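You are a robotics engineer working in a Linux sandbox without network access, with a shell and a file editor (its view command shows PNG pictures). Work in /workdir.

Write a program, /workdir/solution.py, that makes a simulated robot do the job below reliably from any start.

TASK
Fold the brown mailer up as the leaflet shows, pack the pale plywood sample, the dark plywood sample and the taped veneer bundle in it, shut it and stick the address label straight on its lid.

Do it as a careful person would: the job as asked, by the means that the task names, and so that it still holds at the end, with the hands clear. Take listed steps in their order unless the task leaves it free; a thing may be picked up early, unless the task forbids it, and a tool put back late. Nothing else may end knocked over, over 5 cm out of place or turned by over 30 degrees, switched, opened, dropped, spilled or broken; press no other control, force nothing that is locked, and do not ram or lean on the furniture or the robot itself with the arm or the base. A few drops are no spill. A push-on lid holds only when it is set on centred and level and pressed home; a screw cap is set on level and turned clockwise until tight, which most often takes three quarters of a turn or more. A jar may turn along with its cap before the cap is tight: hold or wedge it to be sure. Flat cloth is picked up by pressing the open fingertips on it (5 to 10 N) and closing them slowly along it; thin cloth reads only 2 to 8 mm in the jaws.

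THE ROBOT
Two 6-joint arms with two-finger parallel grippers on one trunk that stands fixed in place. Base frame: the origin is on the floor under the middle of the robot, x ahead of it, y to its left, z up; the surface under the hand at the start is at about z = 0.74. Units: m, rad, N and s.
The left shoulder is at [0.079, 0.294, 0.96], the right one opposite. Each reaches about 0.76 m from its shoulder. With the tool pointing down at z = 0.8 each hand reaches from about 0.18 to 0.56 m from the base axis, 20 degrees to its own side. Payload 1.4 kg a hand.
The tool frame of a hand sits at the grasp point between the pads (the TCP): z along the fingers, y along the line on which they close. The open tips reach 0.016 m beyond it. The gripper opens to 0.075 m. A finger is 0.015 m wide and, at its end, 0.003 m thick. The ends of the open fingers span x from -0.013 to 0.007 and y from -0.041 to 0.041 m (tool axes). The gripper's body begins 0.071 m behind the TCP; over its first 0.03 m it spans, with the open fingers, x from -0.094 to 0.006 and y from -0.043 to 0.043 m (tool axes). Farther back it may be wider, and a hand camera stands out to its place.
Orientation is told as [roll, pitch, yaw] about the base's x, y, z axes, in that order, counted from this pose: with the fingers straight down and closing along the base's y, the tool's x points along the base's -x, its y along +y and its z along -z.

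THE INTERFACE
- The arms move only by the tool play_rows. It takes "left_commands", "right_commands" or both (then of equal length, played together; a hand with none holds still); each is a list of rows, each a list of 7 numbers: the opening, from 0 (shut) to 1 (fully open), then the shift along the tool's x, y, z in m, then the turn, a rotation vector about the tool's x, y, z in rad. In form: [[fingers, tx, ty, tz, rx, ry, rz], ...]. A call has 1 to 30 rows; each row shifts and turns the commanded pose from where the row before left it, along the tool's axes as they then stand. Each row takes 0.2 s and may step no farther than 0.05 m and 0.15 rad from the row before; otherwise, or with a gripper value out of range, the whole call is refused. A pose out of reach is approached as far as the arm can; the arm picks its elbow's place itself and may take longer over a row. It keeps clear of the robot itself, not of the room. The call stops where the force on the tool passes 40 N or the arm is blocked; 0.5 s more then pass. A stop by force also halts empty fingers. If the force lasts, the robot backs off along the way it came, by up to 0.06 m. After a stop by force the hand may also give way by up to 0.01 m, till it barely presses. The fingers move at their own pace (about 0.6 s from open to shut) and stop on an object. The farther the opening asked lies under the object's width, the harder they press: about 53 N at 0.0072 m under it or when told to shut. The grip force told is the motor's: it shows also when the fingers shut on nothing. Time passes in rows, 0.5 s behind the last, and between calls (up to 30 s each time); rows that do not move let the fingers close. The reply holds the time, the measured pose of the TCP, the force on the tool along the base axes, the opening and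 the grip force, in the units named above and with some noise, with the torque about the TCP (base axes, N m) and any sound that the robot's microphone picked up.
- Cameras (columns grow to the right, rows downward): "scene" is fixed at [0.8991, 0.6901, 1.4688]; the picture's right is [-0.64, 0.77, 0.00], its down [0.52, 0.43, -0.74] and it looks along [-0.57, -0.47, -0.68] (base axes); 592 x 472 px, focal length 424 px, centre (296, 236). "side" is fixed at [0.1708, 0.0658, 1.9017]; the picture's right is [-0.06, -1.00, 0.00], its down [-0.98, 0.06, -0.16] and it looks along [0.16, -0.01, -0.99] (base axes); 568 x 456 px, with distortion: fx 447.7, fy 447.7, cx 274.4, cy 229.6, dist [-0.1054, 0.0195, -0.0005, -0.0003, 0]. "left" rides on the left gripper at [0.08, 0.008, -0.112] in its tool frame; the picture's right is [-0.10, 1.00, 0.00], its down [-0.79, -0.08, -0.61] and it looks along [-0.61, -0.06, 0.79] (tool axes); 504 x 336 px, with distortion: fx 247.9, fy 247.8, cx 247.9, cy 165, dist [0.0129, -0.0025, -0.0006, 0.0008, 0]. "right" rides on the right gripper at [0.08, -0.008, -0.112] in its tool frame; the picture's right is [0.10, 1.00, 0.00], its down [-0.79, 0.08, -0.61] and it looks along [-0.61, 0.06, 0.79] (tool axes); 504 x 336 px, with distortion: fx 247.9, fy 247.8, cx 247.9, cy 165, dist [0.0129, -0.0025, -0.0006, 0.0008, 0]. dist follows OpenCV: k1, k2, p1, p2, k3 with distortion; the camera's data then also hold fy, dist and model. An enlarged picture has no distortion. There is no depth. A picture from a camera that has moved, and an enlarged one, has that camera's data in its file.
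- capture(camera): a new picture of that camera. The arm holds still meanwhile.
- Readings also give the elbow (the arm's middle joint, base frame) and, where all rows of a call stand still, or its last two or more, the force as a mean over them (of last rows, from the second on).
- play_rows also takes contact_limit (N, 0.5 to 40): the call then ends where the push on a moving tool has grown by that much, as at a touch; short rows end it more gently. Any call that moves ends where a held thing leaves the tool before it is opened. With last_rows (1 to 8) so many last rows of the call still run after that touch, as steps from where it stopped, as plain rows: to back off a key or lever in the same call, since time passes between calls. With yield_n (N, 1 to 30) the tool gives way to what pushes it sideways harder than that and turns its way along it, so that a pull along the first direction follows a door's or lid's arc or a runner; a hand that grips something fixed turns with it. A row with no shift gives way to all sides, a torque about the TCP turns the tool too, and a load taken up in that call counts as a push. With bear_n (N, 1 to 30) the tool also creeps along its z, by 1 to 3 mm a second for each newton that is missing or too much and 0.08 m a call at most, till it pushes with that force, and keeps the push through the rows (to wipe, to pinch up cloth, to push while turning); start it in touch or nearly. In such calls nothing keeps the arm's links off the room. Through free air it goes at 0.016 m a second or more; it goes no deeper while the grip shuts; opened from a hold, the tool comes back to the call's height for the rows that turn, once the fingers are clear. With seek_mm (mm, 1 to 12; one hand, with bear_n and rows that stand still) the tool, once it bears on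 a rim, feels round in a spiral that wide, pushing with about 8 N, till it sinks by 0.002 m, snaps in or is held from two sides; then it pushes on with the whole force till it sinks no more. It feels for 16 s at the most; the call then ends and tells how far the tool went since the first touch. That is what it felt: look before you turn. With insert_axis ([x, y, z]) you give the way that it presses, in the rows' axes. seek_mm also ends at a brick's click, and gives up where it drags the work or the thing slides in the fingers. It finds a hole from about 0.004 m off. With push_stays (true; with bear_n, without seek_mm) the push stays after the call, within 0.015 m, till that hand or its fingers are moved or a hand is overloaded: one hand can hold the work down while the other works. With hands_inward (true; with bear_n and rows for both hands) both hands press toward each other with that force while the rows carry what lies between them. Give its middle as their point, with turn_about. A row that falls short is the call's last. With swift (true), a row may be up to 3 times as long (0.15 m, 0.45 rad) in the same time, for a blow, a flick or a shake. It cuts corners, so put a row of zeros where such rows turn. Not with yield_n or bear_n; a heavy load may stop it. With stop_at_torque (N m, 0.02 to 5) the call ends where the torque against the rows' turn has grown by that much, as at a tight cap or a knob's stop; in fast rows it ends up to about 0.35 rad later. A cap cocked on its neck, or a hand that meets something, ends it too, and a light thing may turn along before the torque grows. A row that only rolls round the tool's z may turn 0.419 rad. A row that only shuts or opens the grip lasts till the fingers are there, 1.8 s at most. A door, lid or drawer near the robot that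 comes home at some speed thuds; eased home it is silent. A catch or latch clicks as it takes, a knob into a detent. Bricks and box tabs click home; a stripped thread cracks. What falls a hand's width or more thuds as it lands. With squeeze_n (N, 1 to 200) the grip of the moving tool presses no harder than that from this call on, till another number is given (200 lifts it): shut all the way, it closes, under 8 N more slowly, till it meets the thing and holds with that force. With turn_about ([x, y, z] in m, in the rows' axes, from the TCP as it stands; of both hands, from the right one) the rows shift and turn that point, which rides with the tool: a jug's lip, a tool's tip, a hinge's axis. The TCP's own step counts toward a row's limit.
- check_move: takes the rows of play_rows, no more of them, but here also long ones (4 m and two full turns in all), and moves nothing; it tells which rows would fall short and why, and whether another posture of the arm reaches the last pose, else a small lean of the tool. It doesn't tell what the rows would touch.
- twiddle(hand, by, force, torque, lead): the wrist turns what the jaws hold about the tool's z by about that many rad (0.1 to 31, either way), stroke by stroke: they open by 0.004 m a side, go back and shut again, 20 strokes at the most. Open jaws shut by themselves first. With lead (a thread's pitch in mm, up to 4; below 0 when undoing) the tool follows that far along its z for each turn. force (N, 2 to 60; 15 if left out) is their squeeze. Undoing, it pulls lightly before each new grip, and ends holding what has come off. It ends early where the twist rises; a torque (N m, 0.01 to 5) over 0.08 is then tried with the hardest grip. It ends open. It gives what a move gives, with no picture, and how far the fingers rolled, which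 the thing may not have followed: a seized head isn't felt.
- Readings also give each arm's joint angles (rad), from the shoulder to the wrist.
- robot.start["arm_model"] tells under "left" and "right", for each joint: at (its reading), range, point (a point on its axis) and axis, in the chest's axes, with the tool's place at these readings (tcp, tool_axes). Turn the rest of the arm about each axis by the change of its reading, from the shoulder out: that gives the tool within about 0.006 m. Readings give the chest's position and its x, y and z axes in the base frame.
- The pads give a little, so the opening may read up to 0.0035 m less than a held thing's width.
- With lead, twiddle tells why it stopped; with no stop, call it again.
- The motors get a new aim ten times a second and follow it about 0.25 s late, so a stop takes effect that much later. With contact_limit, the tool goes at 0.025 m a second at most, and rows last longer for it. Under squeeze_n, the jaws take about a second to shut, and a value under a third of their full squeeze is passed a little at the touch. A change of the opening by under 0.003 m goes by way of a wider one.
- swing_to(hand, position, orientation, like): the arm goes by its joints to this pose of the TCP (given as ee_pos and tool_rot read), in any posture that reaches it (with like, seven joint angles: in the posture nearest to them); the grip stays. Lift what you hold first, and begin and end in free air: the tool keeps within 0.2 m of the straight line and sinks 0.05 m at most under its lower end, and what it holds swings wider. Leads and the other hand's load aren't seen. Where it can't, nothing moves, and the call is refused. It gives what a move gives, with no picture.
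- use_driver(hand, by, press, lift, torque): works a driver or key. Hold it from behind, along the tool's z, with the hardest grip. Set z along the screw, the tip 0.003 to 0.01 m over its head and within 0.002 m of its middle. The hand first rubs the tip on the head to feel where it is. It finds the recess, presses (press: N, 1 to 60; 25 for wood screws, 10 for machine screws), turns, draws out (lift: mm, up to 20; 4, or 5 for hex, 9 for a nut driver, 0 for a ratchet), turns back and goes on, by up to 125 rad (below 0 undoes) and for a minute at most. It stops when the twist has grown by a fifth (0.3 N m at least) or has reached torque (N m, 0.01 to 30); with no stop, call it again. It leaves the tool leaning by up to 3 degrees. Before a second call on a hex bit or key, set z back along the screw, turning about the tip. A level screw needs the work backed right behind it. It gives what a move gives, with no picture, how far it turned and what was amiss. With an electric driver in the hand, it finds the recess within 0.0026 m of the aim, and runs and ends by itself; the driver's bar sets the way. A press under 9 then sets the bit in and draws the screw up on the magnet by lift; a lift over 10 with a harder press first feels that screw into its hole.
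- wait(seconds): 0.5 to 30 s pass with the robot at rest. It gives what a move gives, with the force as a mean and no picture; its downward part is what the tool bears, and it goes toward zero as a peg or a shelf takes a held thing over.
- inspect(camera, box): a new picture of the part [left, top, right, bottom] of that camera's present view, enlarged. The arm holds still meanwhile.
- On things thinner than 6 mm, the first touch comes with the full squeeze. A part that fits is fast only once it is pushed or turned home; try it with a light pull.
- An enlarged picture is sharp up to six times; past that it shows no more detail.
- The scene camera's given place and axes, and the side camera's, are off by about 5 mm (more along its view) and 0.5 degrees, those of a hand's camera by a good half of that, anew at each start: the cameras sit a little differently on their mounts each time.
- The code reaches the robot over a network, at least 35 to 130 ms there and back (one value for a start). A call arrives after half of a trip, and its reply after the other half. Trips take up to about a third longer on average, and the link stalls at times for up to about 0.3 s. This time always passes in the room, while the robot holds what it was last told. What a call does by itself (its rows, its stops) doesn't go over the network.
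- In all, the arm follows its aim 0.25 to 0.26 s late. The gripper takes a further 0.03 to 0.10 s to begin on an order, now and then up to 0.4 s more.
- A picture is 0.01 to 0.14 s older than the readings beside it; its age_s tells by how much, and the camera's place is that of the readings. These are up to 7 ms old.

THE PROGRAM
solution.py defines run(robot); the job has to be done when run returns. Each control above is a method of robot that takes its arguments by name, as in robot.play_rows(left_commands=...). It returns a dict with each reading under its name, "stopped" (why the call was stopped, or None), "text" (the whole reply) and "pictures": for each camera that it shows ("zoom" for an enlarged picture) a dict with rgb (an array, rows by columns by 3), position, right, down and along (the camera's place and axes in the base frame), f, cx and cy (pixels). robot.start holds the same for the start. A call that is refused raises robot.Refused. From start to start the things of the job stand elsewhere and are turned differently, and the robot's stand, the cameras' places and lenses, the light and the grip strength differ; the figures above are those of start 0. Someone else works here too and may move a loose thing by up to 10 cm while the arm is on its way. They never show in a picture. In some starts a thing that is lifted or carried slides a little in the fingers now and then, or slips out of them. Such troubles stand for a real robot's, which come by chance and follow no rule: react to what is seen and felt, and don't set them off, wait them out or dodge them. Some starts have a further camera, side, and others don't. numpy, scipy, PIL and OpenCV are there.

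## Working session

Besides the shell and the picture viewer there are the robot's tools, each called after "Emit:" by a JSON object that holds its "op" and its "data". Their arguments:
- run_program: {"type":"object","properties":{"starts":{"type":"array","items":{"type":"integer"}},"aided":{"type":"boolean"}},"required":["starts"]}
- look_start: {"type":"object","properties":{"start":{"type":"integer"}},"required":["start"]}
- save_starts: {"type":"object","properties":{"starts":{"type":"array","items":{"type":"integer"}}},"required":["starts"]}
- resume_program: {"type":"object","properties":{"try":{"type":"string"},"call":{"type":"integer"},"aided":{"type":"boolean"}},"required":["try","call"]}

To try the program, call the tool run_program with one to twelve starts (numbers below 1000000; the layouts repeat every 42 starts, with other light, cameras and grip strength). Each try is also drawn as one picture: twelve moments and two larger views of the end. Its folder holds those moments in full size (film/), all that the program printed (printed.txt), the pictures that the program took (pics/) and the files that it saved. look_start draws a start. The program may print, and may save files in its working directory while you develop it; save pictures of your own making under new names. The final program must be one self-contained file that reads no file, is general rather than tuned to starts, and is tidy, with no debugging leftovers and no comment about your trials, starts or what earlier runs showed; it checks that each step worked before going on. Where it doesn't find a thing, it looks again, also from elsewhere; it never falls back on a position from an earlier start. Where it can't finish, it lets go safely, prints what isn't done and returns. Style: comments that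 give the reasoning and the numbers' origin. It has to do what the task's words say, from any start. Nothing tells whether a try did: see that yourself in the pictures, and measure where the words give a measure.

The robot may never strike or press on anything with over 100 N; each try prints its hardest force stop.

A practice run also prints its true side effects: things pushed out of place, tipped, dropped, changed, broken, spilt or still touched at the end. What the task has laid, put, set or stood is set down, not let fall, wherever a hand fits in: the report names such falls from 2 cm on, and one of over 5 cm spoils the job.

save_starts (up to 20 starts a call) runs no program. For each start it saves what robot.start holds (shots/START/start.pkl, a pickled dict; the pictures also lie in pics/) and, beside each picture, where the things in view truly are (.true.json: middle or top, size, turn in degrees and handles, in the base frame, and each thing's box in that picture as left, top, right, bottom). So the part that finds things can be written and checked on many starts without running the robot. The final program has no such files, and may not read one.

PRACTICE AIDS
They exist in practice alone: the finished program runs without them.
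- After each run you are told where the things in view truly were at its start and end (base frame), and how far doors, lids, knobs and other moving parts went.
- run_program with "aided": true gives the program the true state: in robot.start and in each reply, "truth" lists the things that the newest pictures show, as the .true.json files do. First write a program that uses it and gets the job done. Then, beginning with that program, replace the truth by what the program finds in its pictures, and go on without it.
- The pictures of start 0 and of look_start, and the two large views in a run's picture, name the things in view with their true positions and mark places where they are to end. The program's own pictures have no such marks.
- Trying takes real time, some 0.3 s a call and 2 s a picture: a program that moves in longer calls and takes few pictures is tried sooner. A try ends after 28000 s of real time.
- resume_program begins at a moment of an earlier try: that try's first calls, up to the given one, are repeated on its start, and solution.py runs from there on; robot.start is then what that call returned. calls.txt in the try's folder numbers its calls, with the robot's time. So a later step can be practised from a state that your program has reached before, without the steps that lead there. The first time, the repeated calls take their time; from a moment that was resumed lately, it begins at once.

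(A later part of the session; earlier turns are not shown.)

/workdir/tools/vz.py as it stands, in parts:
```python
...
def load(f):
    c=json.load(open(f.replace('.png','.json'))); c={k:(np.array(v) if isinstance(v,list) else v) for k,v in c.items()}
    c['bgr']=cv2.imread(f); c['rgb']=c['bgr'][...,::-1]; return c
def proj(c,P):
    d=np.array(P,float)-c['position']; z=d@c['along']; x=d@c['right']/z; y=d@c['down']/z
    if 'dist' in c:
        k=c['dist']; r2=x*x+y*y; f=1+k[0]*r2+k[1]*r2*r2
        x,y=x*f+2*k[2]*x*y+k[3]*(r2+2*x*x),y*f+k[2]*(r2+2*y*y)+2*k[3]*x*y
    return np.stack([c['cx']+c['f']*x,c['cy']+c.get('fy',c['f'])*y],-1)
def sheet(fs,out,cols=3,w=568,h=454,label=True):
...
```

```bash
cd /workdir && cat src/geo.py src/ops.py src/x2.py src/x3.py tools/mk.py tools/last.sh
```

```text
# ---- blank model (mm, box frame; origin on the table under the middle of the base) ----
def _mirror(half): return half+[(-x,y) for x,y in half[::-1]]
def _arc(cx,cy,r,a,b,n=4): return [(cx+r*np.cos(t),cy+r*np.sin(t)) for t in rad(np.linspace(a,b,n))]
PANELS={
 'base':(None,None,None,_mirror([(103.3,-61.5),(103.3,61.5)])),
 'fw':('base',(0,-61.5),(0,-1),_mirror([(0,-114.6),(7.8,-117.8),(11,-125.6),(101.2,-125.6),(101.2,-61.5)])[:-1]),
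 'bw':('base',(0,61.5),(0,1),_mirror([(101.2,61.5),(101.2,124.3)])),
 'l':('bw',(0,124.3),(0,1),_mirror([(93.4,124.3),(93.4,244.2)])),
 'tf':('l',(0,244.2),(0,1),_mirror([(88.2,244.2)]+_arc(65.2,280.2,23,0,90))),
}
for _n,_s in (('r',1),('l',-1)):
    _m=lambda P,t=1:[(_s*x,t*y) for x,y in P]
    _ear=[(100,66),(154.6,66),(158.6,70),(158.6,107.6),(133.4,121.2),(100,123.6)]
    PANELS[_n+'fe']=('fw',(_s*100,0),(_s,0),_m(_ear,-1))
    PANELS[_n+'be']=('bw',(_s*100,0),(_s,0),_m(_ear))
    PANELS[_n+'ow']=('base',(_s*103.3,0),(_s,0),_m([(103.3,-63.2),(166.3,-63.2),(166.3,63.2),(103.3,63.2)]))
    PANELS[_n+'wt']=(_n+'ow',(_s*166.3,0),(_s,0),_m([(166.3,-59),(173.1,-59),(173.1,59),(166.3,59)]))
    PANELS[_n+'iw']=(_n+'wt',(_s*173.1,0),(_s,0),_m([(173.1,-58.8),(235.8,-56.2),(235.8,56.2),(173.1,58.8)]))
    PANELS[_n+'lw']=('l',(_s*92,0),(_s,0),_m([(92,238.8),(147,220),(147,178.8),(132.6,155.6),(120.6,140.8),(110.6,133.6),(100.6,129.6),(92,128.4)]))
def fold(ang):
    """rotation and shift that take each flat panel's points to where they are at these crease angles"""
    T={}
    for n,(par,at,out,_) in PANELS.items():
        if par is None: T[n]=(np.eye(3),np.zeros(3)); continue
        h=A([at[0],at[1],1.5]); R=rot([out[1],-out[0],0],ang.get(n,0)); Rp,tp=T[par]
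        T[n]=(Rp@R,Rp@(h-R@h)+tp)
    return T
def on(ang,n,x,y,z=1.5): R,t=fold(ang)[n]; return R@A([x,y,z])+t
def arc(n,th,x,r,off=0,ang=None):
    """point r from the hinge of wall n (front/back), x along it, off outside its outer face; and the inward normal"""
    R,t=fold(dict(ang or {},**{n:th}))[n]; s=-1 if n=='fw' else 1
    return R@A([x,s*(61.5+r),-off])+t,R[:,2]
def moment(th,k): return k*rad(min(th,0.45*th+5.5))
def touch(b,h,g,f=2,tag='touch'):
    b.go(**{h:g.by(0,0,20)}); b.go(**{h:g.by(0,0,-3,F=[0,0,-f])},v=8,tag=tag); p=g.p.copy(); p[2]=b.at(h,g.pt)[2]; return g.but(p=p)
def pinch(b,h,mid,out,cam,beta,top,press=22):
    """open jaws across a flat panel (middle at mid, reaching toward out); beta leans the hand toward the camera's side"""
    ax=np.cross(out,Z); R0=frame(-Z*np.cos(rad(beta))-A(cam)*np.sin(rad(beta)),cam); RR=lambda t:rot(ax,t)@R0
    g=touch(b,h,G([*mid,3],RR(-3),75)); g=g.but(F=[0,0,-press]); b.go(**{h:g},tag='press')
    b.go(**{h:g.but(g=45)},hold=1,squeeze_n=12,tag='close'); o=b.arm[h].opening
    pA=TIP-Y*np.sign(R0[:,1]@out)*(o/2+1.5); p=b.at(h,pA); p0=g.p+g.R@(pA-TIP); p[:2]=p0[:2]; g=G(p,RR(1),45,g.F,pA)
    b.go(**{h:g},rows=5,tag='shift'); g=g.but(R=RR(top)); b.go(**{h:g},w=.028,tag='tilt'); o=b.arm[h].opening
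    b.go(**{h:[g.but(F=[0,0,-3]),g.but(p=g.p-5*out+10*Z,g=75,F=[0,0,0]),g.but(p=g.p+60*Z,R=RR(0),g=75,F=[0,0,0])]},v=25,tag='off')
    return o
def drag(b,x,y,yaw,pts=((-90,0),(90,0)),N=9):
    """both hands press the blank and carry it to a new place"""
    c0,y0=b.c.copy(),b.yaw; c1=A([x,y,TABLE]); H=dict(zip(('left','right'),pts)); g={}
    Rw={'left':frame(dirv(20,-55),[-.57,.82,0]),'right':frame(dirv(20,55),[-.57,-.82,0])}
    g={h:G([*p,3],b.M.T@Rw[h],0) for h,p in H.items()}
    b.go(**{h:g[h].by(0,0,90) for h in H}); b.go(**{h:g[h].by(0,0,20) for h in H})
    b.go(**{h:g[h].by(0,0,-3,F=[0,0,-2]) for h in H},v=8,tag='touch'); z={h:b.at(h)[2] for h in H}
    path={h:[] for h in H}; n=max(1,int(abs(yaw-y0)/8))
    for h,p in H.items():
        W=lambda u:b.M.T@(c0+(c1-c0)*u+rot(Z,y0+(yaw-y0)*u)@A([*p,z[h]])-c0)
        for u in np.arange(n+1)/n:
            d=unit(W(u+.01)-W(u-.01)); path[h].append(g[h].but(p=W(u),F=-N*Z+.3*N*d))
    b.go(**path,v=12,tag='drag')
    b.go(**{h:[path[h][-1].but(F=[0,0,0]),path[h][-1].by(0,0,90,F=[0,0,0])] for h in H},tag='up'); b.box()
def run(robot):
    b=Rig(robot); b.box(); x=50
    b.go(left=G([-250,-80,200],frame(-Z,[-.5,-.87,0]),0),right=G([x,-91,100],frame(-Z,X),75))
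    for i in range(4):
        b.box(); pinch(b,'right',(55,-90),-Y,X,15,24 if b.ang['fw']<4 else 34)
        if b.ang['fw']>14: break
    else: return
    b.box(); H=G([-35,28,3],jaw(dirv(25,10),Y,-X),0)
    def RR(t,be=25): return rot(X,t)@frame(dirv(be,180),X)
    pB=TIP+A([0,-np.sign(RR(0)[1,1])*15,0])
    b.go(left=H.by(0,0,60),right=G([x,-140,50],RR(35),30,pt=pB),tag='above')
    H=touch(b,'left',H); b.go(left=H.but(F=[0,0,-25]),tag='hold')
    g=touch(b,'right',G([x,-132,5],RR(35),30,pt=pB)); b.go(right=[g.by(0,0,4),g.by(0,17,7)],v=5,tag='under')
    for th in(30,45,60,80,100,120,135,150,165,180):
        p,n=arc('fw',th,x,50,np.interp(th,[30,55],[6,0])); t=np.interp(th,[100,140],[35,20]); r=arc('fw',th,x,0)[0]-p
        b.go(right=G(p,RR(t),30,n*moment(th,.5)/.053+unit(r)*np.interp(th,[45,70],[2,0]),pB),v=8,tag=f'a{th}')
    b.go(right=G(p,RR(t),30,[0,0,-25],pB),v=8,tag='press'); b.zoom('scene')
    b.go(right=[G(arc('fw',th,x,50)[0],RR(25),30,pt=pB) for th in(150,120,90,60)],v=15,tag='back')
    b.go(right=G([x,-110,100],RR(0),30,pt=pB),tag='off'); b.zoom('scene')
def run(robot):
    b=Rig(robot); b.box()
    drag(b,350,0,-100); log(b.c,b.yaw)
    b.go(left=G([-200,-80,200],frame(-Z,[-.5,-.87,0]),0),right=G([120,200,100],frame(dirv(15,90),-Y),75))
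    for i in range(4):
        b.box(); pinch(b,'right',(120,200),X,-Y,15,36)
        if b.ang['rlw']>14: break
    else: return
    b.box(); H=G([-10,-45,3],jaw(dirv(40,50),Y,-X),0)
    def RR(tilt,az): return jaw(dirv(tilt,az),Z,-Y)
    b.go(left=H.by(0,0,60),right=G([165,195,50],RR(52,188),0),tag='above')
    H=touch(b,'left',H); b.go(left=H.but(F=[0,0,-25]),tag='hold')
    g=touch(b,'right',G([155,195,5],RR(52,188),0)); b.go(right=[g.by(0,0,4),g.by(-19,0,6)],v=5,tag='under')
    b.go(right=G([132,180,60],RR(60,188),0,[0,0,1]),v=8,tag='lift'); b.zoom('scene',(80,120,50))
    b.go(right=G([84,140,36],RR(62,190),0,[0,0,1]),v=8,tag='slide'); b.zoom('scene',(80,120,50))
    for th,r,tilt,az in((45,75,60,190),(60,58,58,192),(80,52,55,195),(100,52,50,195),(120,52,42,195),(135,52,35,190),(148,52,30,190)):
        p,n=arc('bw',th,75,r,5)
        b.go(right=G(p,RR(tilt,az),0,n*moment(th,.5)/r*1000),v=8,tag=f'a{th}')
        if th in(60,100,148): b.zoom('scene',(50,50,80),450)
    b.go(right=[G(arc('bw',th,75,52,5)[0],RR(50,195),0) for th in(120,90,60)],v=15,tag='back')
    b.go(right=G([190,120,100],RR(50,190),0),tag='off'); b.zoom('scene',(0,50,80),500)
# mk.py EXP [RUN CALL]: builds solution.py from lib.py + geo.py + ops.py + EXP; with RUN CALL embeds the commanded state at that call
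import sys,pickle,glob,base64
pre='ARM=%r\nCMD=None\n'%pickle.load(open('/workdir/shots/41/start.pkl','rb'))['arm_model']
if len(sys.argv)>2:
    d=sorted(glob.glob(f'/workdir/runs/{sys.argv[2]}*'))[0]; n=int(sys.argv[3])
    t=float([l for l in open(d+'/calls.txt') if l.split()[0]==str(n)][0].split()[1])
    f=open(d+'/rec.pkl','rb'); best=None
    try:
        while 1:
            r=pickle.load(f)
            if r[2]['t']<=t+0.06: best=r
    except EOFError: pass
    print('resume after',best[0],best[2]['t']); pre+='import pickle,base64\nCMD=pickle.loads(base64.b64decode(%r))\n'%base64.b64encode(pickle.dumps(best[1]))
open('/workdir/solution.py','w').write(pre+''.join(open(f'/workdir/src/{n}.py').read() for n in('lib','geo','ops',sys.argv[1])))
#!/bin/bash
# last.sh [pattern slice cols w] : log and pictures of the newest run
cd /workdir; d=$(ls -d runs/* | tail -1); n=$(basename $d); echo $n; cat $d/log.txt; python3 tools/vz.py $n "${1}" "${2:-:}" "${3:-4}" "${4:-400}"
```

View /workdir/view/leaf.png

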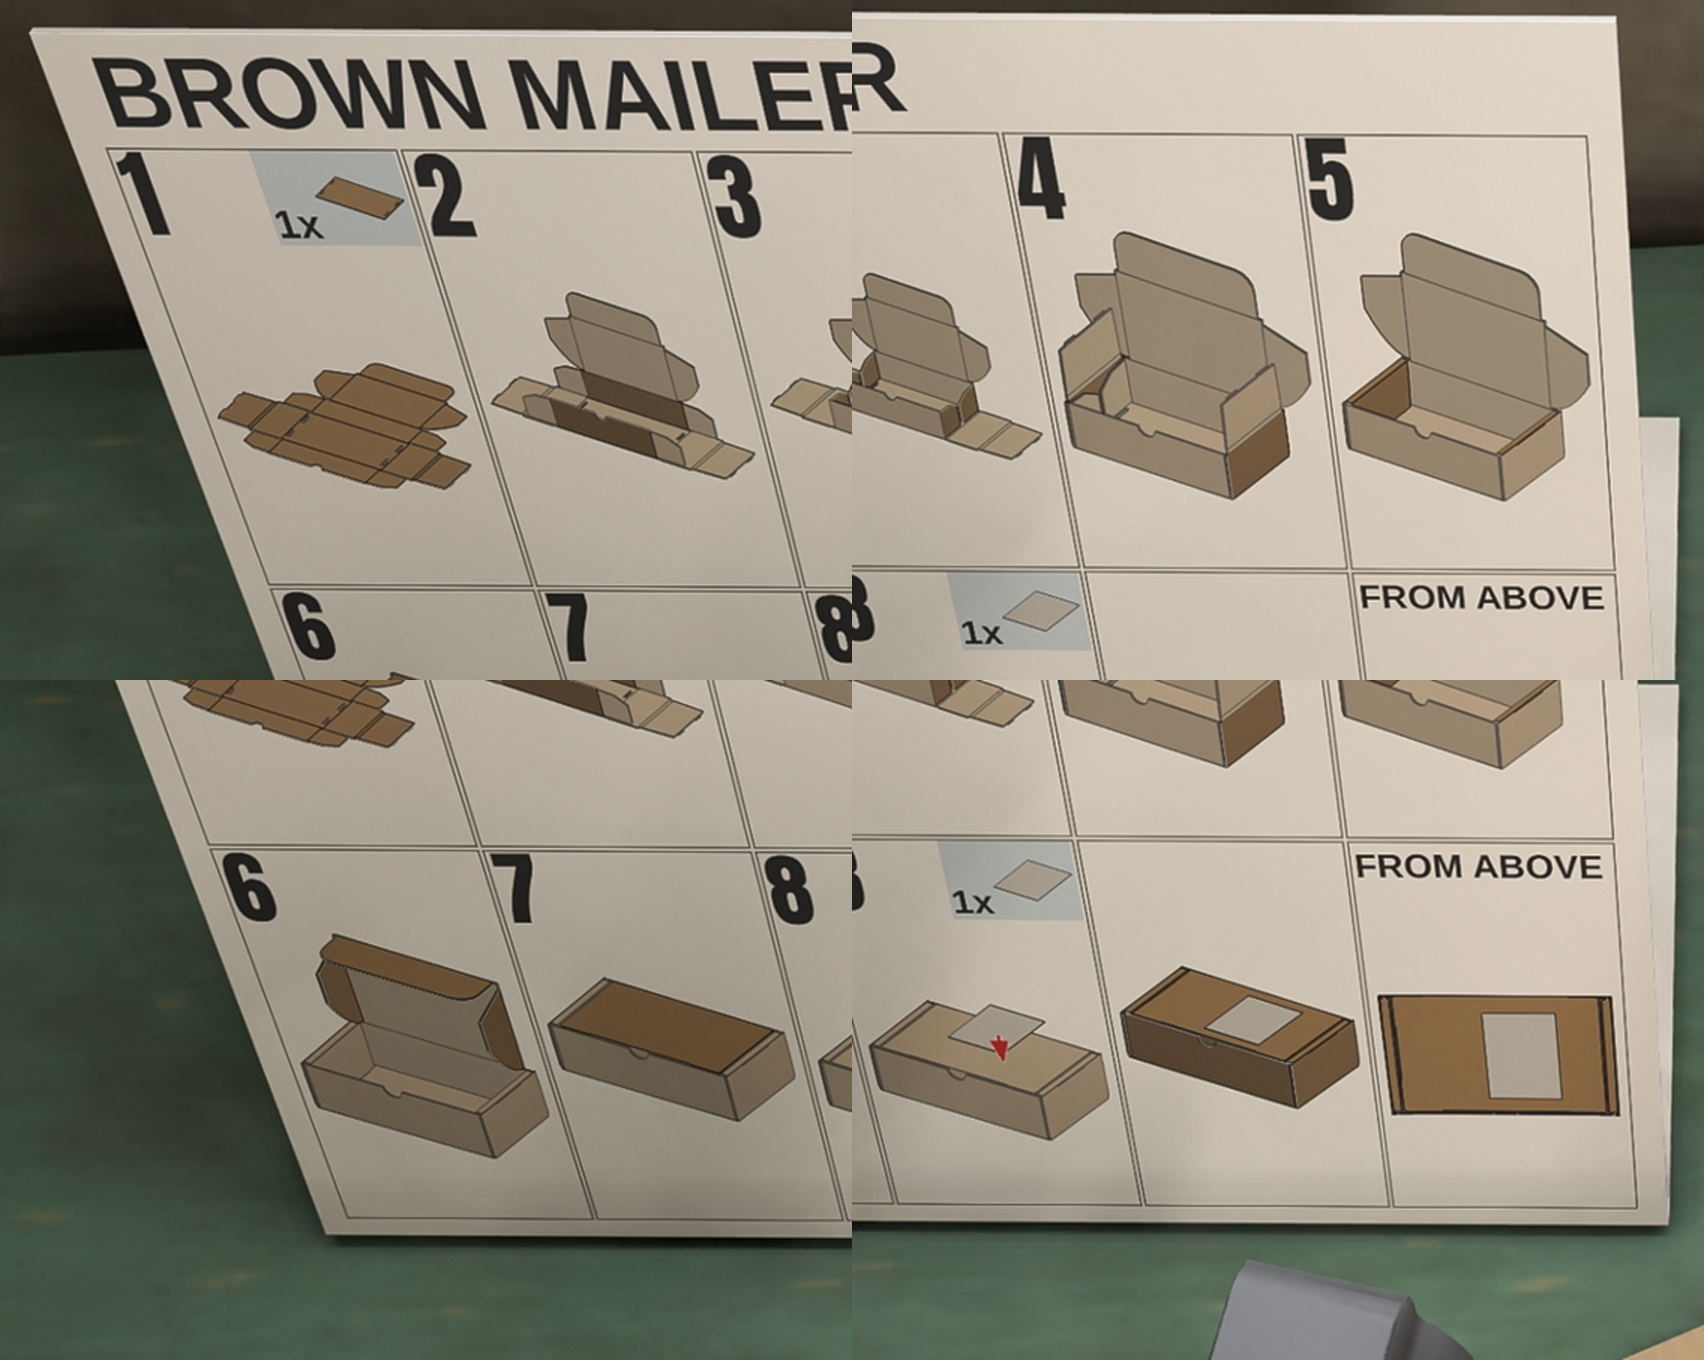

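View /workdir/start0/pics/000_scene.png

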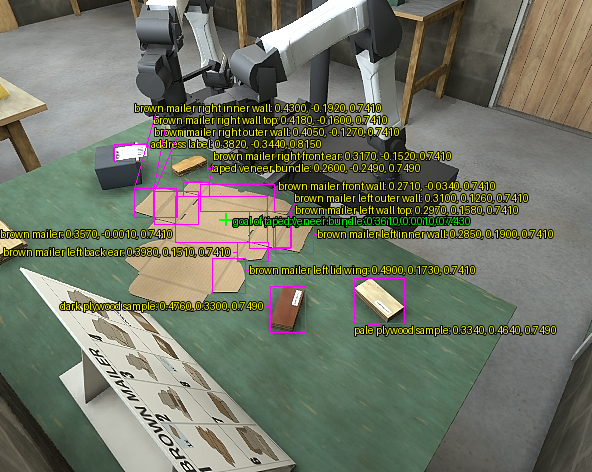

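```bash
cd /workdir && cat tools/plan.py tools/off.py tools/vz.py tools/summ.py && ls runs | tail -5 && python3 -c "
import json
d=json.load(open('shots/41/pics/000_scene.true.json'))
for t in d['things']: print(t)
"
```

```text
import sys
exec(open('/workdir/tools/off.py').read()); exec(open('/workdir/src/geo.py').read())
from scipy.spatial import cKDTree
def _edge(P,step=5):
    P=A(P,float); return np.vstack([np.linspace(a,b,max(2,int(np.linalg.norm(b-a)/step)+1)) for a,b in zip(P,np.roll(P,-1,0))])
def _box(lo,hi,st=10):
    g=np.stack(np.meshgrid(*[np.linspace(a,b,max(2,int((b-a)/st)+1)) for a,b in zip(lo,hi)]),-1).reshape(-1,3)
    return g[((g==lo)|(g==hi)).any(1)]
_prof=_edge([(4,16),(-9,16),(-20,2),(-33,-12),(-45,-25),(-60,-38),(-87,-48),(-87,-62),(6,-62)],4)
_th=np.interp(_prof[:,1],[-62,-48,-30,-10,0,16],[24,22,14,8,6,3])
_body=np.vstack([_box([-94,-45,-88],[6,45,-64]),[(-44+31*np.cos(a),31*np.sin(a),z) for a in np.linspace(0,6.28,16) for z in range(-170,-87,10)]])
_cam=np.vstack([_box([68,-18,-128],[96,18,-100]),np.linspace([-14,0,-128],[70,0,-118],10)])
def hand(o):
    f={s:np.vstack([np.c_[_prof[:,0],s*(o/2+k*_th),_prof[:,1]] for k in (0,1)]) for s in (1,-1)}
    return {'f+':f[1],'f-':f[-1],'body':_body,'cam':_cam}
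def armpts(P):
    out=[]
    for i,r in ((1,38),(2,35),(3,38)):
        out+=[np.r_[p,r] for p in np.linspace(P[i]*1000,P[i+1]*1000,12)]
    return A(out)
class Scene:
    def __init__(s,cx=0.36,cy=0,yaw=-90): s.c=A([cx,cy,0.74])*1000; s.M=rot([0,0,1],yaw); s.q={}
    def place(s,h,tip,R,g=0,F=None,pt=TIP):
        Rw=s.M@R; p=(s.c+s.M@A(tip,float))/1000-Rw@pt; best=None
        seeds=[s.q.get(h)]+[A([np.arctan2(p[1]-K[h].pt[0][1],p[0]-0.06),0.6,1.5,0.8,1.57,r]) for r in (0,1.5,-1.5)]
        for q0 in seeds:
            if q0 is None: continue
            q,e=K[h].ik(p,Rw,q0,60)
            if best is None or e<best[1]: best=(q,e)
            if e<2e-4: break
        q,e=best; s.q[h]=q
        if F is not None and e<2e-4:
            a,Q,P,X=K[h].fk(q); qc=q+np.cross(X,a+Q@pt-P)@(s.M@A(F,float))/KJ
        else: qc=q
        def pts(q):
            a,Q,P,X=K[h].fk(q); H={k:(v@Q.T+a*1000-s.c)@s.M for k,v in hand(75*g).items()}
            ar=armpts(P); ar[:,:3]=(ar[:,:3]-s.c)@s.M; return H,ar
        H,ar=pts(q); Hc,arc=pts(qc)
        m=np.minimum(K[h].margin(q),K[h].margin(qc))
        return dict(h=h,q=q,e=e*1000,m=np.degrees(m),H=H,arm=ar,Hc=Hc,armc=arc)
def pdist(X,ang,names=None):
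    """distance from points X to each panel's surface"""
    T=fold(ang); out={}
    for n,(_,_,_,poly) in PANELS.items():
        if names and n not in names: continue
        R,t=T[n]; L=(X-t)@R; P=A(poly,float); a=P; b=np.roll(P,-1,0); d=b-a
        u=np.clip(((L[:,None,:2]-a)*d).sum(-1)/np.maximum((d*d).sum(-1),1e-9),0,1); e=np.linalg.norm(L[:,None,:2]-a-u[...,None]*d,axis=-1).min(1)
        y=L[:,1:2]; cr=((a[:,1]>y)!=(b[:,1]>y))&(L[:,0:1]<a[:,0]+(y-a[:,1])*d[:,0]/np.where(d[:,1]==0,1e-9,d[:,1]))
        e[cr.sum(1)%2==1]=0; out[n]=np.hypot(e,L[:,2]-1.5)-1.5
    return out
def spheres(H,ar): X=np.vstack(list(H.values())); return np.vstack([np.c_[X,np.zeros(len(X))],ar])
def gap(a,b):
    out=[]
    for k,l in(('H','arm'),('Hc','armc')):
        U=spheres(a[k],a[l])[::1]; V=spheres(b[k],b[l])
        out.append((np.linalg.norm(U[::2,None,:3]-V[None,::2,:3],axis=-1)-U[::2,None,3]-V[None,::2,3]).min())
    return out
def report(S,a,ang,lim=12,tag=''):
    o=f"{tag} {a['h'][0].upper()} "+(f"UNREACH {a['e']:.0f} " if a['e']>0.5 else '')+f"jm{a['m'].min():.0f}@{a['m'].argmin()+1} "
    for k,X in a['H'].items():
        if X[:,2].min()<lim: o+=f"{k}:table{X[:,2].min():.0f} "
        for n,d in pdist(X,ang).items():
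            if d.min()<lim: o+=f"{k}:{n}{d.min():.0f} "
    ar=a['arm']
    for n,d in pdist(ar[:,:3],ang).items():
        if (d-ar[:,3]).min()<lim: o+=f"arm:{n}{(d-ar[:,3]).min():.0f} "
    if (ar[:,2]-ar[:,3]).min()<20: o+=f"arm:table{(ar[:,2]-ar[:,3]).min():.0f} "
    for k in('H','Hc'):
        W=np.vstack(list(a[k].values()))@S.M.T+S.c; pl=np.hypot(np.maximum(W[:,0]-140,0),np.maximum(np.abs(W[:,2]-885)-35,0)).min()
        if pl<30: o+=f"plate{k[1:]}{pl:.0f} "
    return o
def draw(S,items,ang,views=((0,90),(0,0),(90,0)),sc=0.9,W=500):
    ims=[]
    for az,el in views:
        d=-A([np.sin(rad(az))*np.cos(rad(el)),-np.cos(rad(az))*np.cos(rad(el)),np.sin(rad(el))]); r=A([np.cos(rad(az)),np.sin(rad(az)),0]); u=np.cross(r,d)
        pr=lambda X:np.c_[W/2+sc*X@r,W*(0.5 if el>60 else 0.85)-sc*X@u].astype(np.int32)
        im=np.full((W,W,3),255,np.uint8); T=fold(ang)
        for n,(_,_,_,poly) in PANELS.items():
            R,t=T[n]; cv2.polylines(im,[pr(np.c_[A(poly),np.full(len(poly),1.5)]@R.T+t)],True,(40,100,160),1,cv2.LINE_AA)
        for a in items:
            col=(200,60,0) if a['h']=='left' else (0,0,200)
            for X in a['H'].values():
                for p in pr(X): cv2.circle(im,tuple(int(v) for v in p),1,col,-1)
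            for p,rr in zip(pr(a['arm'][:,:3]),a['arm'][:,3]): cv2.circle(im,tuple(int(v) for v in p),int(rr*sc),(190,190,190),1)
        ims.append(im)
    return np.hstack(ims)
def aim(u,cam):
    """tool pointing along u with the camera side as near to cam as may be"""
    return frame(u,cam)
def jaw(u,y,cam):
    """tool along u, closing line as near to y as may be, camera on the side of cam"""
    u=unit(u); x=unit(np.cross(y,u)); return frame(u,x*np.sign(x@A(cam,float)))
def dirv(tilt,az): return A([np.sin(rad(tilt))*np.cos(rad(az)),np.sin(rad(tilt))*np.sin(rad(az)),-np.cos(rad(tilt))])
import pickle,os,sys
os.chdir('/tmp')
exec(open('/workdir/src/dev.py').read())
os.chdir('/workdir')
st=pickle.load(open('/workdir/shots/0/start.pkl','rb'))
K={h:Kin(st['arm_model'][h],A([0,0,0.96])) for h in('left','right')}
import cv2,numpy as np,json,glob,sys
def load(f):
    c=json.load(open(f.replace('.png','.json'))); c={k:(np.array(v) if isinstance(v,list) else v) for k,v in c.items()}
    c['bgr']=cv2.imread(f); c['rgb']=c['bgr'][...,::-1]; return c
def proj(c,P):
    d=np.array(P,float)-c['position']; z=d@c['along']; x=d@c['right']/z; y=d@c['down']/z
    if 'dist' in c:
        k=c['dist']; r2=x*x+y*y; f=1+k[0]*r2+k[1]*r2*r2
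        x,y=x*f+2*k[2]*x*y+k[3]*(r2+2*x*x),y*f+k[2]*(r2+2*y*y)+2*k[3]*x*y
    return np.stack([c['cx']+c['f']*x,c['cy']+c.get('fy',c['f'])*y],-1)
def sheet(fs,out,cols=3,w=568,h=454,label=True):
    ims=[]
    for f in fs:
        i=cv2.imread(f) if isinstance(f,str) else f
        s=min(w/i.shape[1],h/i.shape[0]); i=cv2.resize(i,None,fx=s,fy=s,interpolation=cv2.INTER_CUBIC if s>1 else cv2.INTER_AREA)
        o=np.zeros((h,w,3),np.uint8); o[:i.shape[0],:i.shape[1]]=i[:h,:w]
        if label and isinstance(f,str): cv2.putText(o,f.split('/')[-1][:-4],(4,16),0,0.55,(0,255,255),2)
        ims.append(o)
    while len(ims)%cols: ims.append(np.zeros((h,w,3),np.uint8))
    cv2.imwrite(out,np.vstack([np.hstack(ims[i:i+cols]) for i in range(0,len(ims),cols)]))
if __name__=='__main__':
    # vz.py run pattern [from to] [cols] [w]
    d=sorted(glob.glob(f'/workdir/runs/{sys.argv[1]}*'))[0]
    fs=sorted(glob.glob(f'{d}/pics/*{sys.argv[2]}*.png'))
    fs=[f for f in fs if not f.split('/')[-1].startswith('000')]
    a=sys.argv[3] if len(sys.argv)>3 else ':'
    fs=eval(f'fs[{a}]') if ':' in a else [fs[int(i)] for i in a.split(',')]
    cols=int(sys.argv[4]) if len(sys.argv)>4 else 3; w=int(sys.argv[5]) if len(sys.argv)>5 else 500
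    print(len(fs)); fs and sheet(fs,'/workdir/view/s.png',cols,w,int(w*0.8))
import json,glob,os,pickle,numpy as np
for s in list(range(44))+[84,85]:
    th={}
    for f in glob.glob(f'shots/{s}/pics/*.true.json'):
        for t in json.load(open(f))['things']: th[t['name']]=t
    st=pickle.load(open(f'shots/{s}/start.pkl','rb'))
    print('---',s,list(st['pictures']),st['left_ee_pos'],st['right_ee_pos'], st['chest position'], np.round(st['pictures']['scene']['position'],2))
    for n,t in th.items():
        if 'moves' in t: continue
        print('   ',n,t.get('centre',t.get('top')),t['size'],t['yaw'])
027_start41
028_start41
029_start41
030_start41
031_start11
{'name': 'brown mailer', 'centre': [0.462, -0.021, 0.741], 'size': [0.206, 0.123, 0.003], 'yaw': -88.0, 'tilt': 0, 'foot_top_z': [0.74, 0.743], 'box': [292, 225, 360, 301]}
{'name': 'pale plywood sample', 'centre': [0.571, 0.234, 0.749], 'size': [0.1, 0.048, 0.018], 'yaw': 124.0, 'tilt': 0, 'foot_top_z': [0.74, 0.758], 'box': [230, 307, 260, 355]}
{'name': 'brown mailer inside', 'top': [0.466, -0.02, 0.743], 'size': [0.162, 0.096], 'yaw': -88.0}
{'name': 'dark plywood sample', 'centre': [0.401, 0.331, 0.749], 'size': [0.1, 0.048, 0.018], 'yaw': 1.0, 'tilt': 0, 'foot_top_z': [0.74, 0.758], 'box': [276, 378, 333, 421]}
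{'name': 'taped veneer bundle', 'centre': [0.371, -0.337, 0.749], 'size': [0.101, 0.048, 0.018], 'yaw': 48.0, 'tilt': 0, 'foot_top_z': [0.74, 0.758], 'box': [395, 175, 417, 196]}
{'name': 'address label', 'centre': [0.66, -0.33, 0.815], 'size': [0.066, 0.09, 0.0], 'yaw': -74.0, 'tilt': 0, 'foot_top_z': [0.814, 0.816], 'box': [281, 136, 315, 153]}
{'name': 'brown mailer left front ear', 'centre': [0.367, 0.104, 0.741], 'handles': [[0.37, 0.126, 0.741]], 'moves': 'turns', 'axis': [1.0, 0.03, 0.0], 'pivot': [0.365, 0.077, 0.741], 'now': -0.0, 'shut_open': [90.0, 0.0], 'box': [339, 301, 370, 327]}
{'name': 'brown mailer front wall', 'centre': [0.369, -0.023, 0.741], 'moves': 'turns', 'axis': [-0.03, 1.0, 0.0], 'pivot': [0.4, -0.022, 0.741], 'now': 0.0, 'shut_open': [90.0, 0.0], 'box': [344, 254, 380, 308]}
{'name': 'brown mailer left outer wall', 'centre': [0.458, 0.114, 0.741], 'moves': 'turns', 'axis': [1.0, 0.03, 0.0], 'pivot': [0.459, 0.083, 0.741], 'now': 0.0, 'shut_open': [90.0, 0.0], 'box': [282, 287, 344, 325]}
{'name': 'brown mailer left wall top', 'centre': [0.457, 0.149, 0.741], 'moves': 'turns', 'axis': [1.0, 0.03, 0.0], 'pivot': [0.457, 0.146, 0.741], 'now': 0.0, 'shut_open': [90.0, 0.0], 'box': [283, 309, 335, 326]}
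{'name': 'brown mailer left inner wall', 'centre': [0.456, 0.184, 0.741], 'handles': [[0.455, 0.207, 0.741]], 'moves': 'turns', 'axis': [1.0, 0.03, 0.0], 'pivot': [0.457, 0.153, 0.741], 'now': 0.0, 'shut_open': [90.0, 0.0], 'box': [275, 311, 334, 350]}
{'name': 'brown mailer right front ear', 'centre': [0.374, -0.15, 0.741], 'handles': [[0.378, -0.172, 0.741]], 'moves': 'turns', 'axis': [-1.0, -0.03, 0.0], 'pivot': [0.371, -0.123, 0.741], 'now': -0.0, 'shut_open': [90.0, 0.0]}
{'name': 'brown mailer left back ear', 'centre': [0.55, 0.109, 0.741], 'handles': [[0.545, 0.131, 0.741]], 'moves': 'turns', 'axis': [1.0, 0.03, 0.0], 'pivot': [0.553, 0.082, 0.741], 'now': 0.0, 'shut_open': [90.0, 0.0], 'box': [264, 278, 291, 304]}
{'name': 'brown mailer right outer wall', 'centre': [0.466, -0.155, 0.741], 'moves': 'turns', 'axis': [-1.0, -0.03, 0.0], 'pivot': [0.465, -0.124, 0.741], 'now': 0.0, 'shut_open': [90.0, 0.0], 'box': [319, 209, 368, 237]}
{'name': 'brown mailer right wall top', 'centre': [0.467, -0.19, 0.741], 'moves': 'turns', 'axis': [-1.0, -0.03, 0.0], 'pivot': [0.467, -0.187, 0.741], 'now': 0.0, 'shut_open': [90.0, 0.0], 'box': [327, 208, 344, 213]}
{'name': 'brown mailer right inner wall', 'centre': [0.468, -0.225, 0.741], 'handles': [[0.468, -0.248, 0.741]], 'moves': 'turns', 'axis': [-1.0, -0.03, 0.0], 'pivot': [0.467, -0.194, 0.741], 'now': 0.0, 'shut_open': [90.0, 0.0], 'box': [328, 193, 349, 211]}
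```

```bash
cd /workdir && cat > tools/lay.py <<'E'
import sys,pickle,json,glob,cv2,numpy as np
sys.path.insert(0,'/workdir/tools'); from vz import proj
ims=[]
for s in range(42):
    c=pickle.load(open(f'shots/{s}/start.pkl','rb'))['pictures']['side']
    c={k:(np.array(v) if isinstance(v,list) else v) for k,v in c.items()}
    W,H=270,190; u,v=np.meshgrid(np.arange(W),np.arange(H)); sc=0.005
    P=np.stack([1.0-v*sc,(W/2-u)*sc,np.full(u.shape,.74)],-1)
    m=proj(c,P).astype(np.float32); im=cv2.remap(np.ascontiguousarray(c['rgb'][...,::-1]),m[...,0],m[...,1],cv2.INTER_LINEAR)
    cv2.putText(im,str(s),(3,14),0,0.5,(0,255,255),2)
    for x in(.2,.4,.6): cv2.circle(im,(W//2,int((1-x)/sc)),2,(0,0,255),-1)
    ims.append(im)
cv2.imwrite('view/lay.png',np.vstack([np.hstack(ims[i:i+7]) for i in range(0,42,7)]))
E
python3 tools/lay.py
```

```text
(no output)
```

View /workdir/view/lay.png

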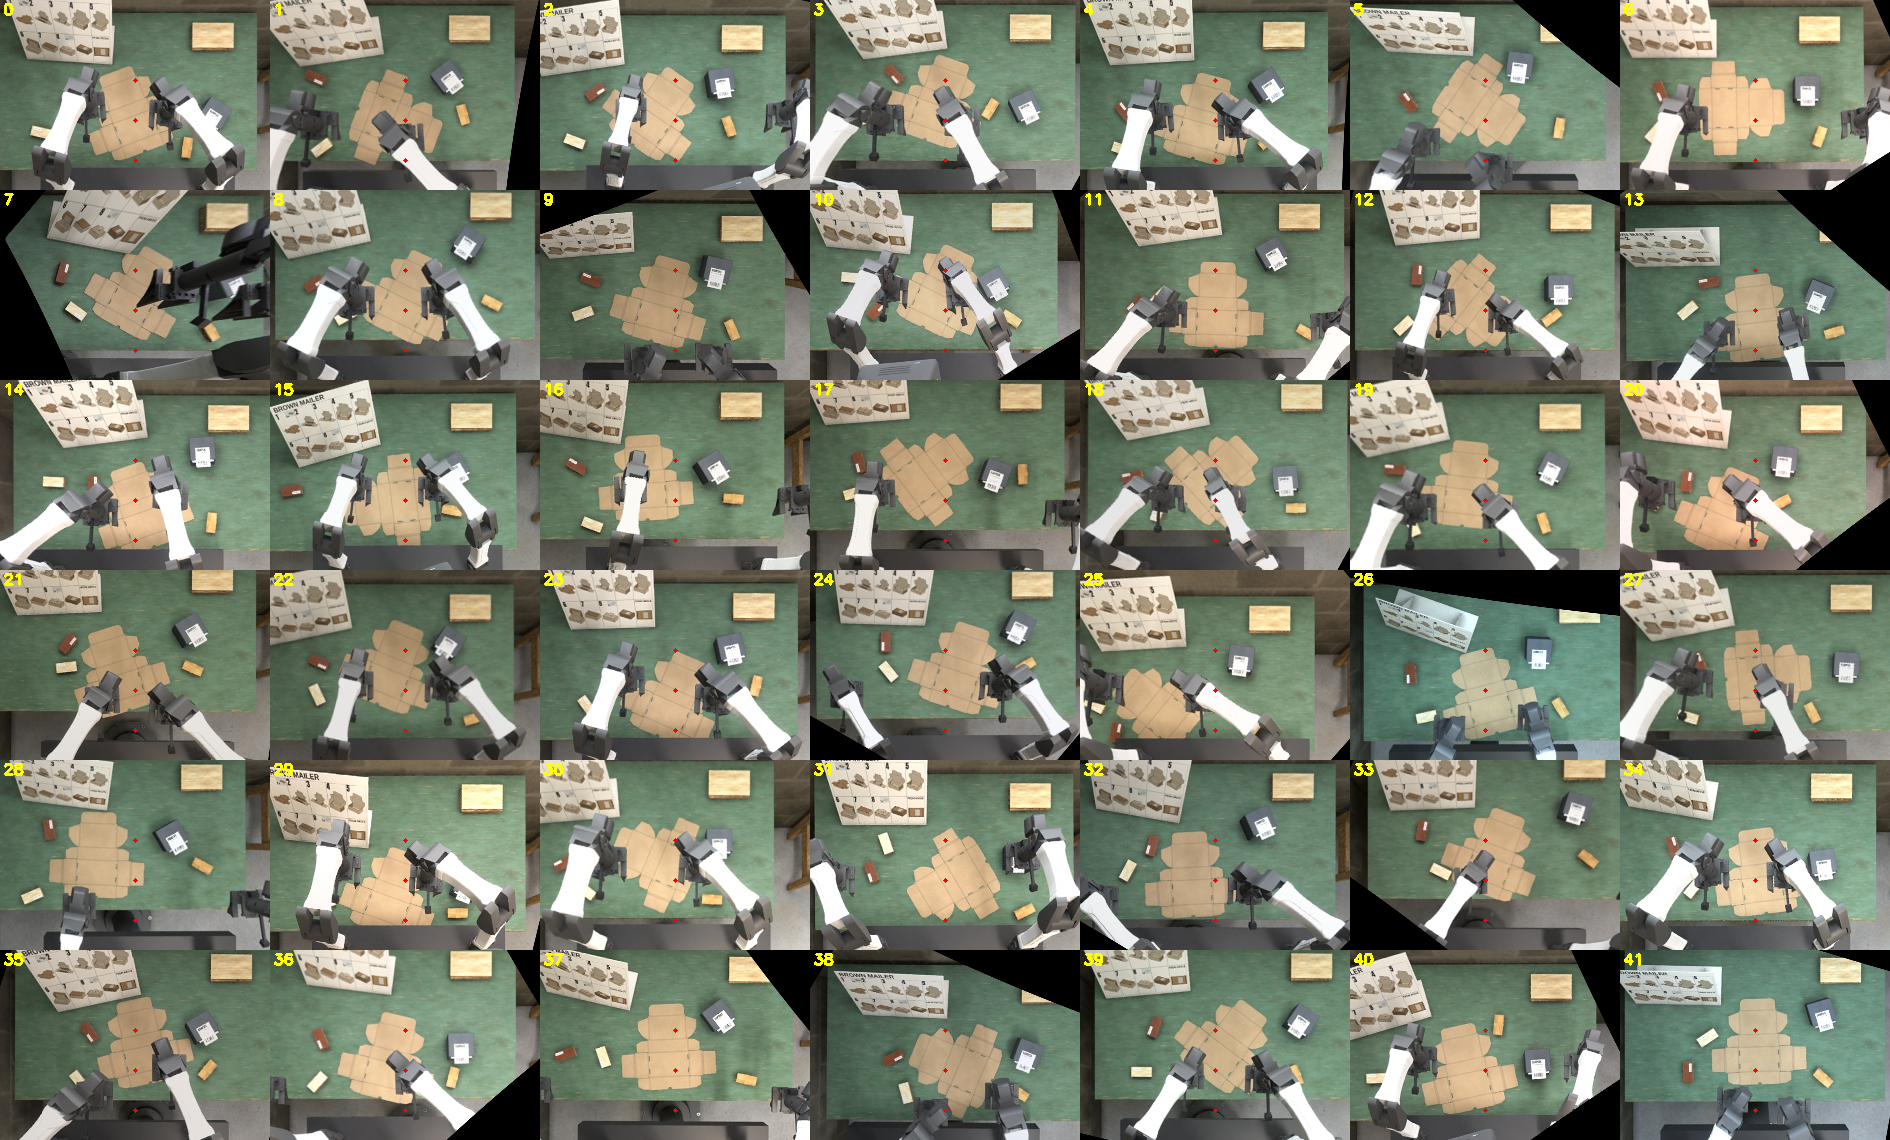

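```bash
cd /workdir
python3 -c "
import pickle,numpy as np
np.set_printoptions(precision=4,suppress=True)
for s in (0,41,7):
  st=pickle.load(open(f'shots/{s}/start.pkl','rb'))
  for h in ('left','right')[:2 if s==0 else 1]:
    m=st['arm_model'][h]; print(s,h,list(m))
    for i in range(7): print(m['at'][i],m['range'][i],m['point'][i],m['axis'][i])
    print(m['tcp'],m['tool_axes'])
print([k for k in st])
"; cat runs/030_start41/log.txt
```

```text
0 left ['at', 'range', 'point', 'axis', 'slides', 'tcp', 'tool_axes']
0.32742 [-2.58309, 3.01942] [0.06, 0.3, -0.0409] [0.0, 0.0, -1.0]
0.29723 [-1.53589, 2.05949] [0.0789, 0.2935, 0.0] [0.3217, 0.9468, 0.0]
0.0 [0.0, 0.0] [0.0789, 0.2935, 0.0] [0.0, 0.0, 0.0]
1.57603 [0.03491, 3.05433] [0.1521, 0.2687, 0.2524] [0.3217, 0.9468, 0.0]
1.26275 [-1.53589, 1.53589] [0.3905, 0.1877, 0.2368] [0.3217, 0.9468, 0.0]
1.56277 [0.03491, 3.10669] [0.4283, 0.1749, 0.163] [0.9468, -0.3217, 0.0056]
0.3255 [-2.05949, 2.05949] [0.391, 0.1872, 0.1275] [-0.0028, 0.0094, 1.0]
[0.3474, 0.1861, -0.0037] [[-1.0, 0.002, -0.0028], [0.002, 1.0, -0.0094], [0.0028, -0.0094, -1.0]]
0 right ['at', 'range', 'point', 'axis', 'slides', 'tcp', 'tool_axes']
0.60022 [-2.58309, 3.01942] [0.06, -0.3, -0.0409] [0.0, 0.0, 1.0]
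0.37333 [-1.53589, 2.05949] [0.0765, -0.2887, 0.0] [-0.5648, 0.8252, 0.0]
0.0 [0.0, 0.0] [0.0765, -0.2887, 0.0] [0.0, 0.0, 0.0]
1.47376 [0.03491, 3.05433] [0.156, -0.2343, 0.2458] [-0.5648, 0.8252, 0.0]
1.28753 [-1.53589, 1.53589] [0.364, -0.0919, 0.2367] [-0.5648, 0.8252, 0.0]
1.56294 [0.03491, 3.10669] [0.397, -0.0693, 0.163] [-0.8252, -0.5648, -0.007]
0.59778 [-2.05949, 2.05949] [0.3645, -0.0913, 0.1274] [0.0014, 0.0104, -0.9999]
[0.3206, -0.09, -0.0036] [[-1.0, -0.0024, -0.0014], [-0.0024, 0.9999, 0.0104], [0.0014, 0.0104, -0.9999]]
41 left ['at', 'range', 'point', 'axis', 'slides', 'tcp', 'tool_axes']
0.60057 [-2.58309, 3.01942] [0.06, 0.3, -0.0409] [0.0, 0.0, -1.0]
0.3742 [-1.53589, 2.05949] [0.0765, 0.2887, 0.0] [0.5651, 0.825, 0.0]
0.0 [0.0, 0.0] [0.0765, 0.2887, 0.0] [0.0, 0.0, 0.0]
1.47061 [0.03491, 3.05433] [0.1561, 0.2342, 0.2457] [0.5651, 0.825, 0.0]
1.28997 [-1.53589, 1.53589] [0.3641, 0.0917, 0.2372] [0.5651, 0.825, 0.0]
1.56382 [0.03491, 3.10669] [0.3971, 0.0691, 0.1635] [0.825, -0.5651, 0.007]
0.59743 [-2.05949, 2.05949] [0.3646, 0.0911, 0.1279] [-0.0018, 0.0097, 1.0]
[0.3208, 0.09, -0.0031] [[-1.0, 0.0032, -0.0018], [0.0032, 0.9999, -0.0097], [0.0018, -0.0097, -1.0]]
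7 left ['at', 'range', 'point', 'axis', 'slides', 'tcp', 'tool_axes']
0.37507 [-2.58309, 3.01942] [0.06, 0.3, -0.0409] [0.0, 0.0, -1.0]
0.37018 [-1.53589, 2.05949] [0.0786, 0.2926, 0.0] [0.3664, 0.9305, 0.0]
0.0 [0.0, 0.0] [0.0786, 0.2926, 0.0] [0.0, 0.0, 0.0]
1.47777 [0.03491, 3.05433] [0.1675, 0.2577, 0.2461] [0.3664, 0.9305, 0.0]
1.28805 [-1.53589, 1.53589] [0.402, 0.1653, 0.2368] [0.3664, 0.9305, 0.0]
1.56399 [0.03491, 3.10669] [0.4391, 0.1507, 0.163] [0.9305, -0.3663, 0.0055]
0.37333 [-2.05949, 2.05949] [0.4025, 0.1649, 0.1275] [-0.0026, 0.0083, 1.0]
[0.3588, 0.1639, -0.0036] [[-1.0, 0.0017, -0.0026], [0.0017, 1.0, -0.0083], [0.0026, -0.0083, -1.0]]
['stopped', 'text', 't', 'left_ee_pos', 'left_tool_rot', 'left_force', 'left_wrist_torque', 'left_opening', 'left_grasp_force', 'left_joint angles', 'left_elbow', 'right_ee_pos', 'right_tool_rot', 'right_force', 'right_wrist_torque', 'right_opening', 'right_grasp_force', 'right_joint angles', 'right_elbow', 'chest position', 'chest axes', 'pictures', 'arm_model']
touch 5.9 R[57 -93 4] d[2 -3 4] F[2 -3 6] o75 box[0 0 2]0/0 
press 7.3 R[59 -96 2] d[4 -6 -2] F[-2 -1 19] o75 box[0 0 2]0/0 
close 13.1 R[59 -95 2] d[4 -5 -2] F[-1 -2 20] o66 box[-0 -2 2]-1/0 
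shift 14.7 R[59 -63 1] d[4 -7 -2] F[-1 -2 23] o66 box[-0 -2 2]-1/0 fw=4
tilt 18.3 R[59 -57 1] d[4 -2 -3] F[0 -2 22] o64 box[-0 -2 1]-1/0 fw=28
off 20.7 R[53 -55 63] d[-2 1 -1] F[-1 3 -0] o74 box[-0 -1 2]-1/0 fw=8
touch 22.9 R[58 -94 4] d[2 -4 4] F[1 -2 7] o75 box[0 0 2]0/0 
press 24.3 R[59 -96 3] d[4 -6 -2] F[-2 -1 18] o75 box[0 0 2]0/0 
close 30.1 R[59 -96 2] d[4 -6 -2] F[-1 0 19] o63 box[-0 -2 2]0/0 
shift 31.6 R[61 -65 2] d[6 -8 -1] F[-1 -2 23] o63 box[-0 -2 2]0/0 fw=12
tilt 36.5 R[62 -60 -1] d[7 -3 -4] F[-0 -3 21] o59 box[-0 -2 1]0/0 fw=45
off 39.0 R[56 -56 64] d[1 1 1] F[-0 1 0] o75 box[-1 2 2]0/0 fw=19
above 42.0 L[-35 28 63] d[-0 0 0] F[-2 -2 0] o0 R[50 -139 52] d[-0 1 2] F[1 0 -0] o33 box[0 0 2]0/0 
touch 44.0 L[-36 25 8] d[-1 -3 8] F[-1 -2 8] o0 box[0 0 1]0/0 
hold 45.6 L[-42 21 2] d[-7 -7 -7] F[0 -0 22] o0 box[0 0 1]0/0 
touch 47.5 R[54 -136 7] d[4 -4 5] F[6 -11 21] o30 box[0 0 1]0/0 fw=18
under 49.3 R[49 -116 14] d[-1 -1 1] F[0 -3 2] o30 box[0 0 1]0/0 
a30 50.3 R[48 -100 28] d[-2 9 8] F[1 -3 -3] o30 box[0 0 1]0/0 fw=36
a45 51.5 R[49 -90 39] d[-1 10 5] F[-0 -1 -6] o30 box[0 0 2]0/0 fw=49
a60 52.5 R[52 -82 44] d[2 6 0] F[-1 -4 -5] o30 box[1 2 2]1/0 fw=56
a80 53.6 R[61 -64 50] d[11 7 -0] F[2 -4 -3] o30 box[5 9 3]5/1 bw=1 fw=64
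a100 54.8 R[63 -44 52] d[13 10 1] F[3 -6 0] o30 box[6 13 1]7/0 bw=0 fw=84
a120 56.0 R[60 -21 48] d[10 17 2] F[1 -6 2] o30 box[6 13 1]7/0 fw=116
a135 57.0 R[59 -9 38] d[9 18 1] F[1 -5 4] o30 box[6 13 1]7/0 fw=134
a150 58.0 R[59 -8 35] d[9 11 7] F[3 -7 13] o30 box[6 13 1]7/0 fw=139 lfe=-7 rfe=-7
a165 59.0 R[57 -6 31] d[7 7 15] F[5 -8 21] o30 box[6 13 1]7/0 fw=144 lfe=-20 rfe=-20
a180 59.9 R[56 -9 21] d[6 3 18] F[7 -9 27] o30 box[6 13 1]7/0 fw=149 lfe=-34 rfe=-34
press 61.1 R[58 -10 12] d[8 1 9] F[8 -6 32] o30 box[5 13 1]7/0 fw=159 lfe=-70 rfe=-70
back 64.0 R[48 -75 52] d[-2 13 8] F[-1 4 -1] o30 box[5 13 1]7/0 fw=81 lfe=-34 rfe=-34
off 65.4 R[50 -110 99] d[0 0 -1] F[1 -2 0] o30 box[5 13 1]7/0 
```

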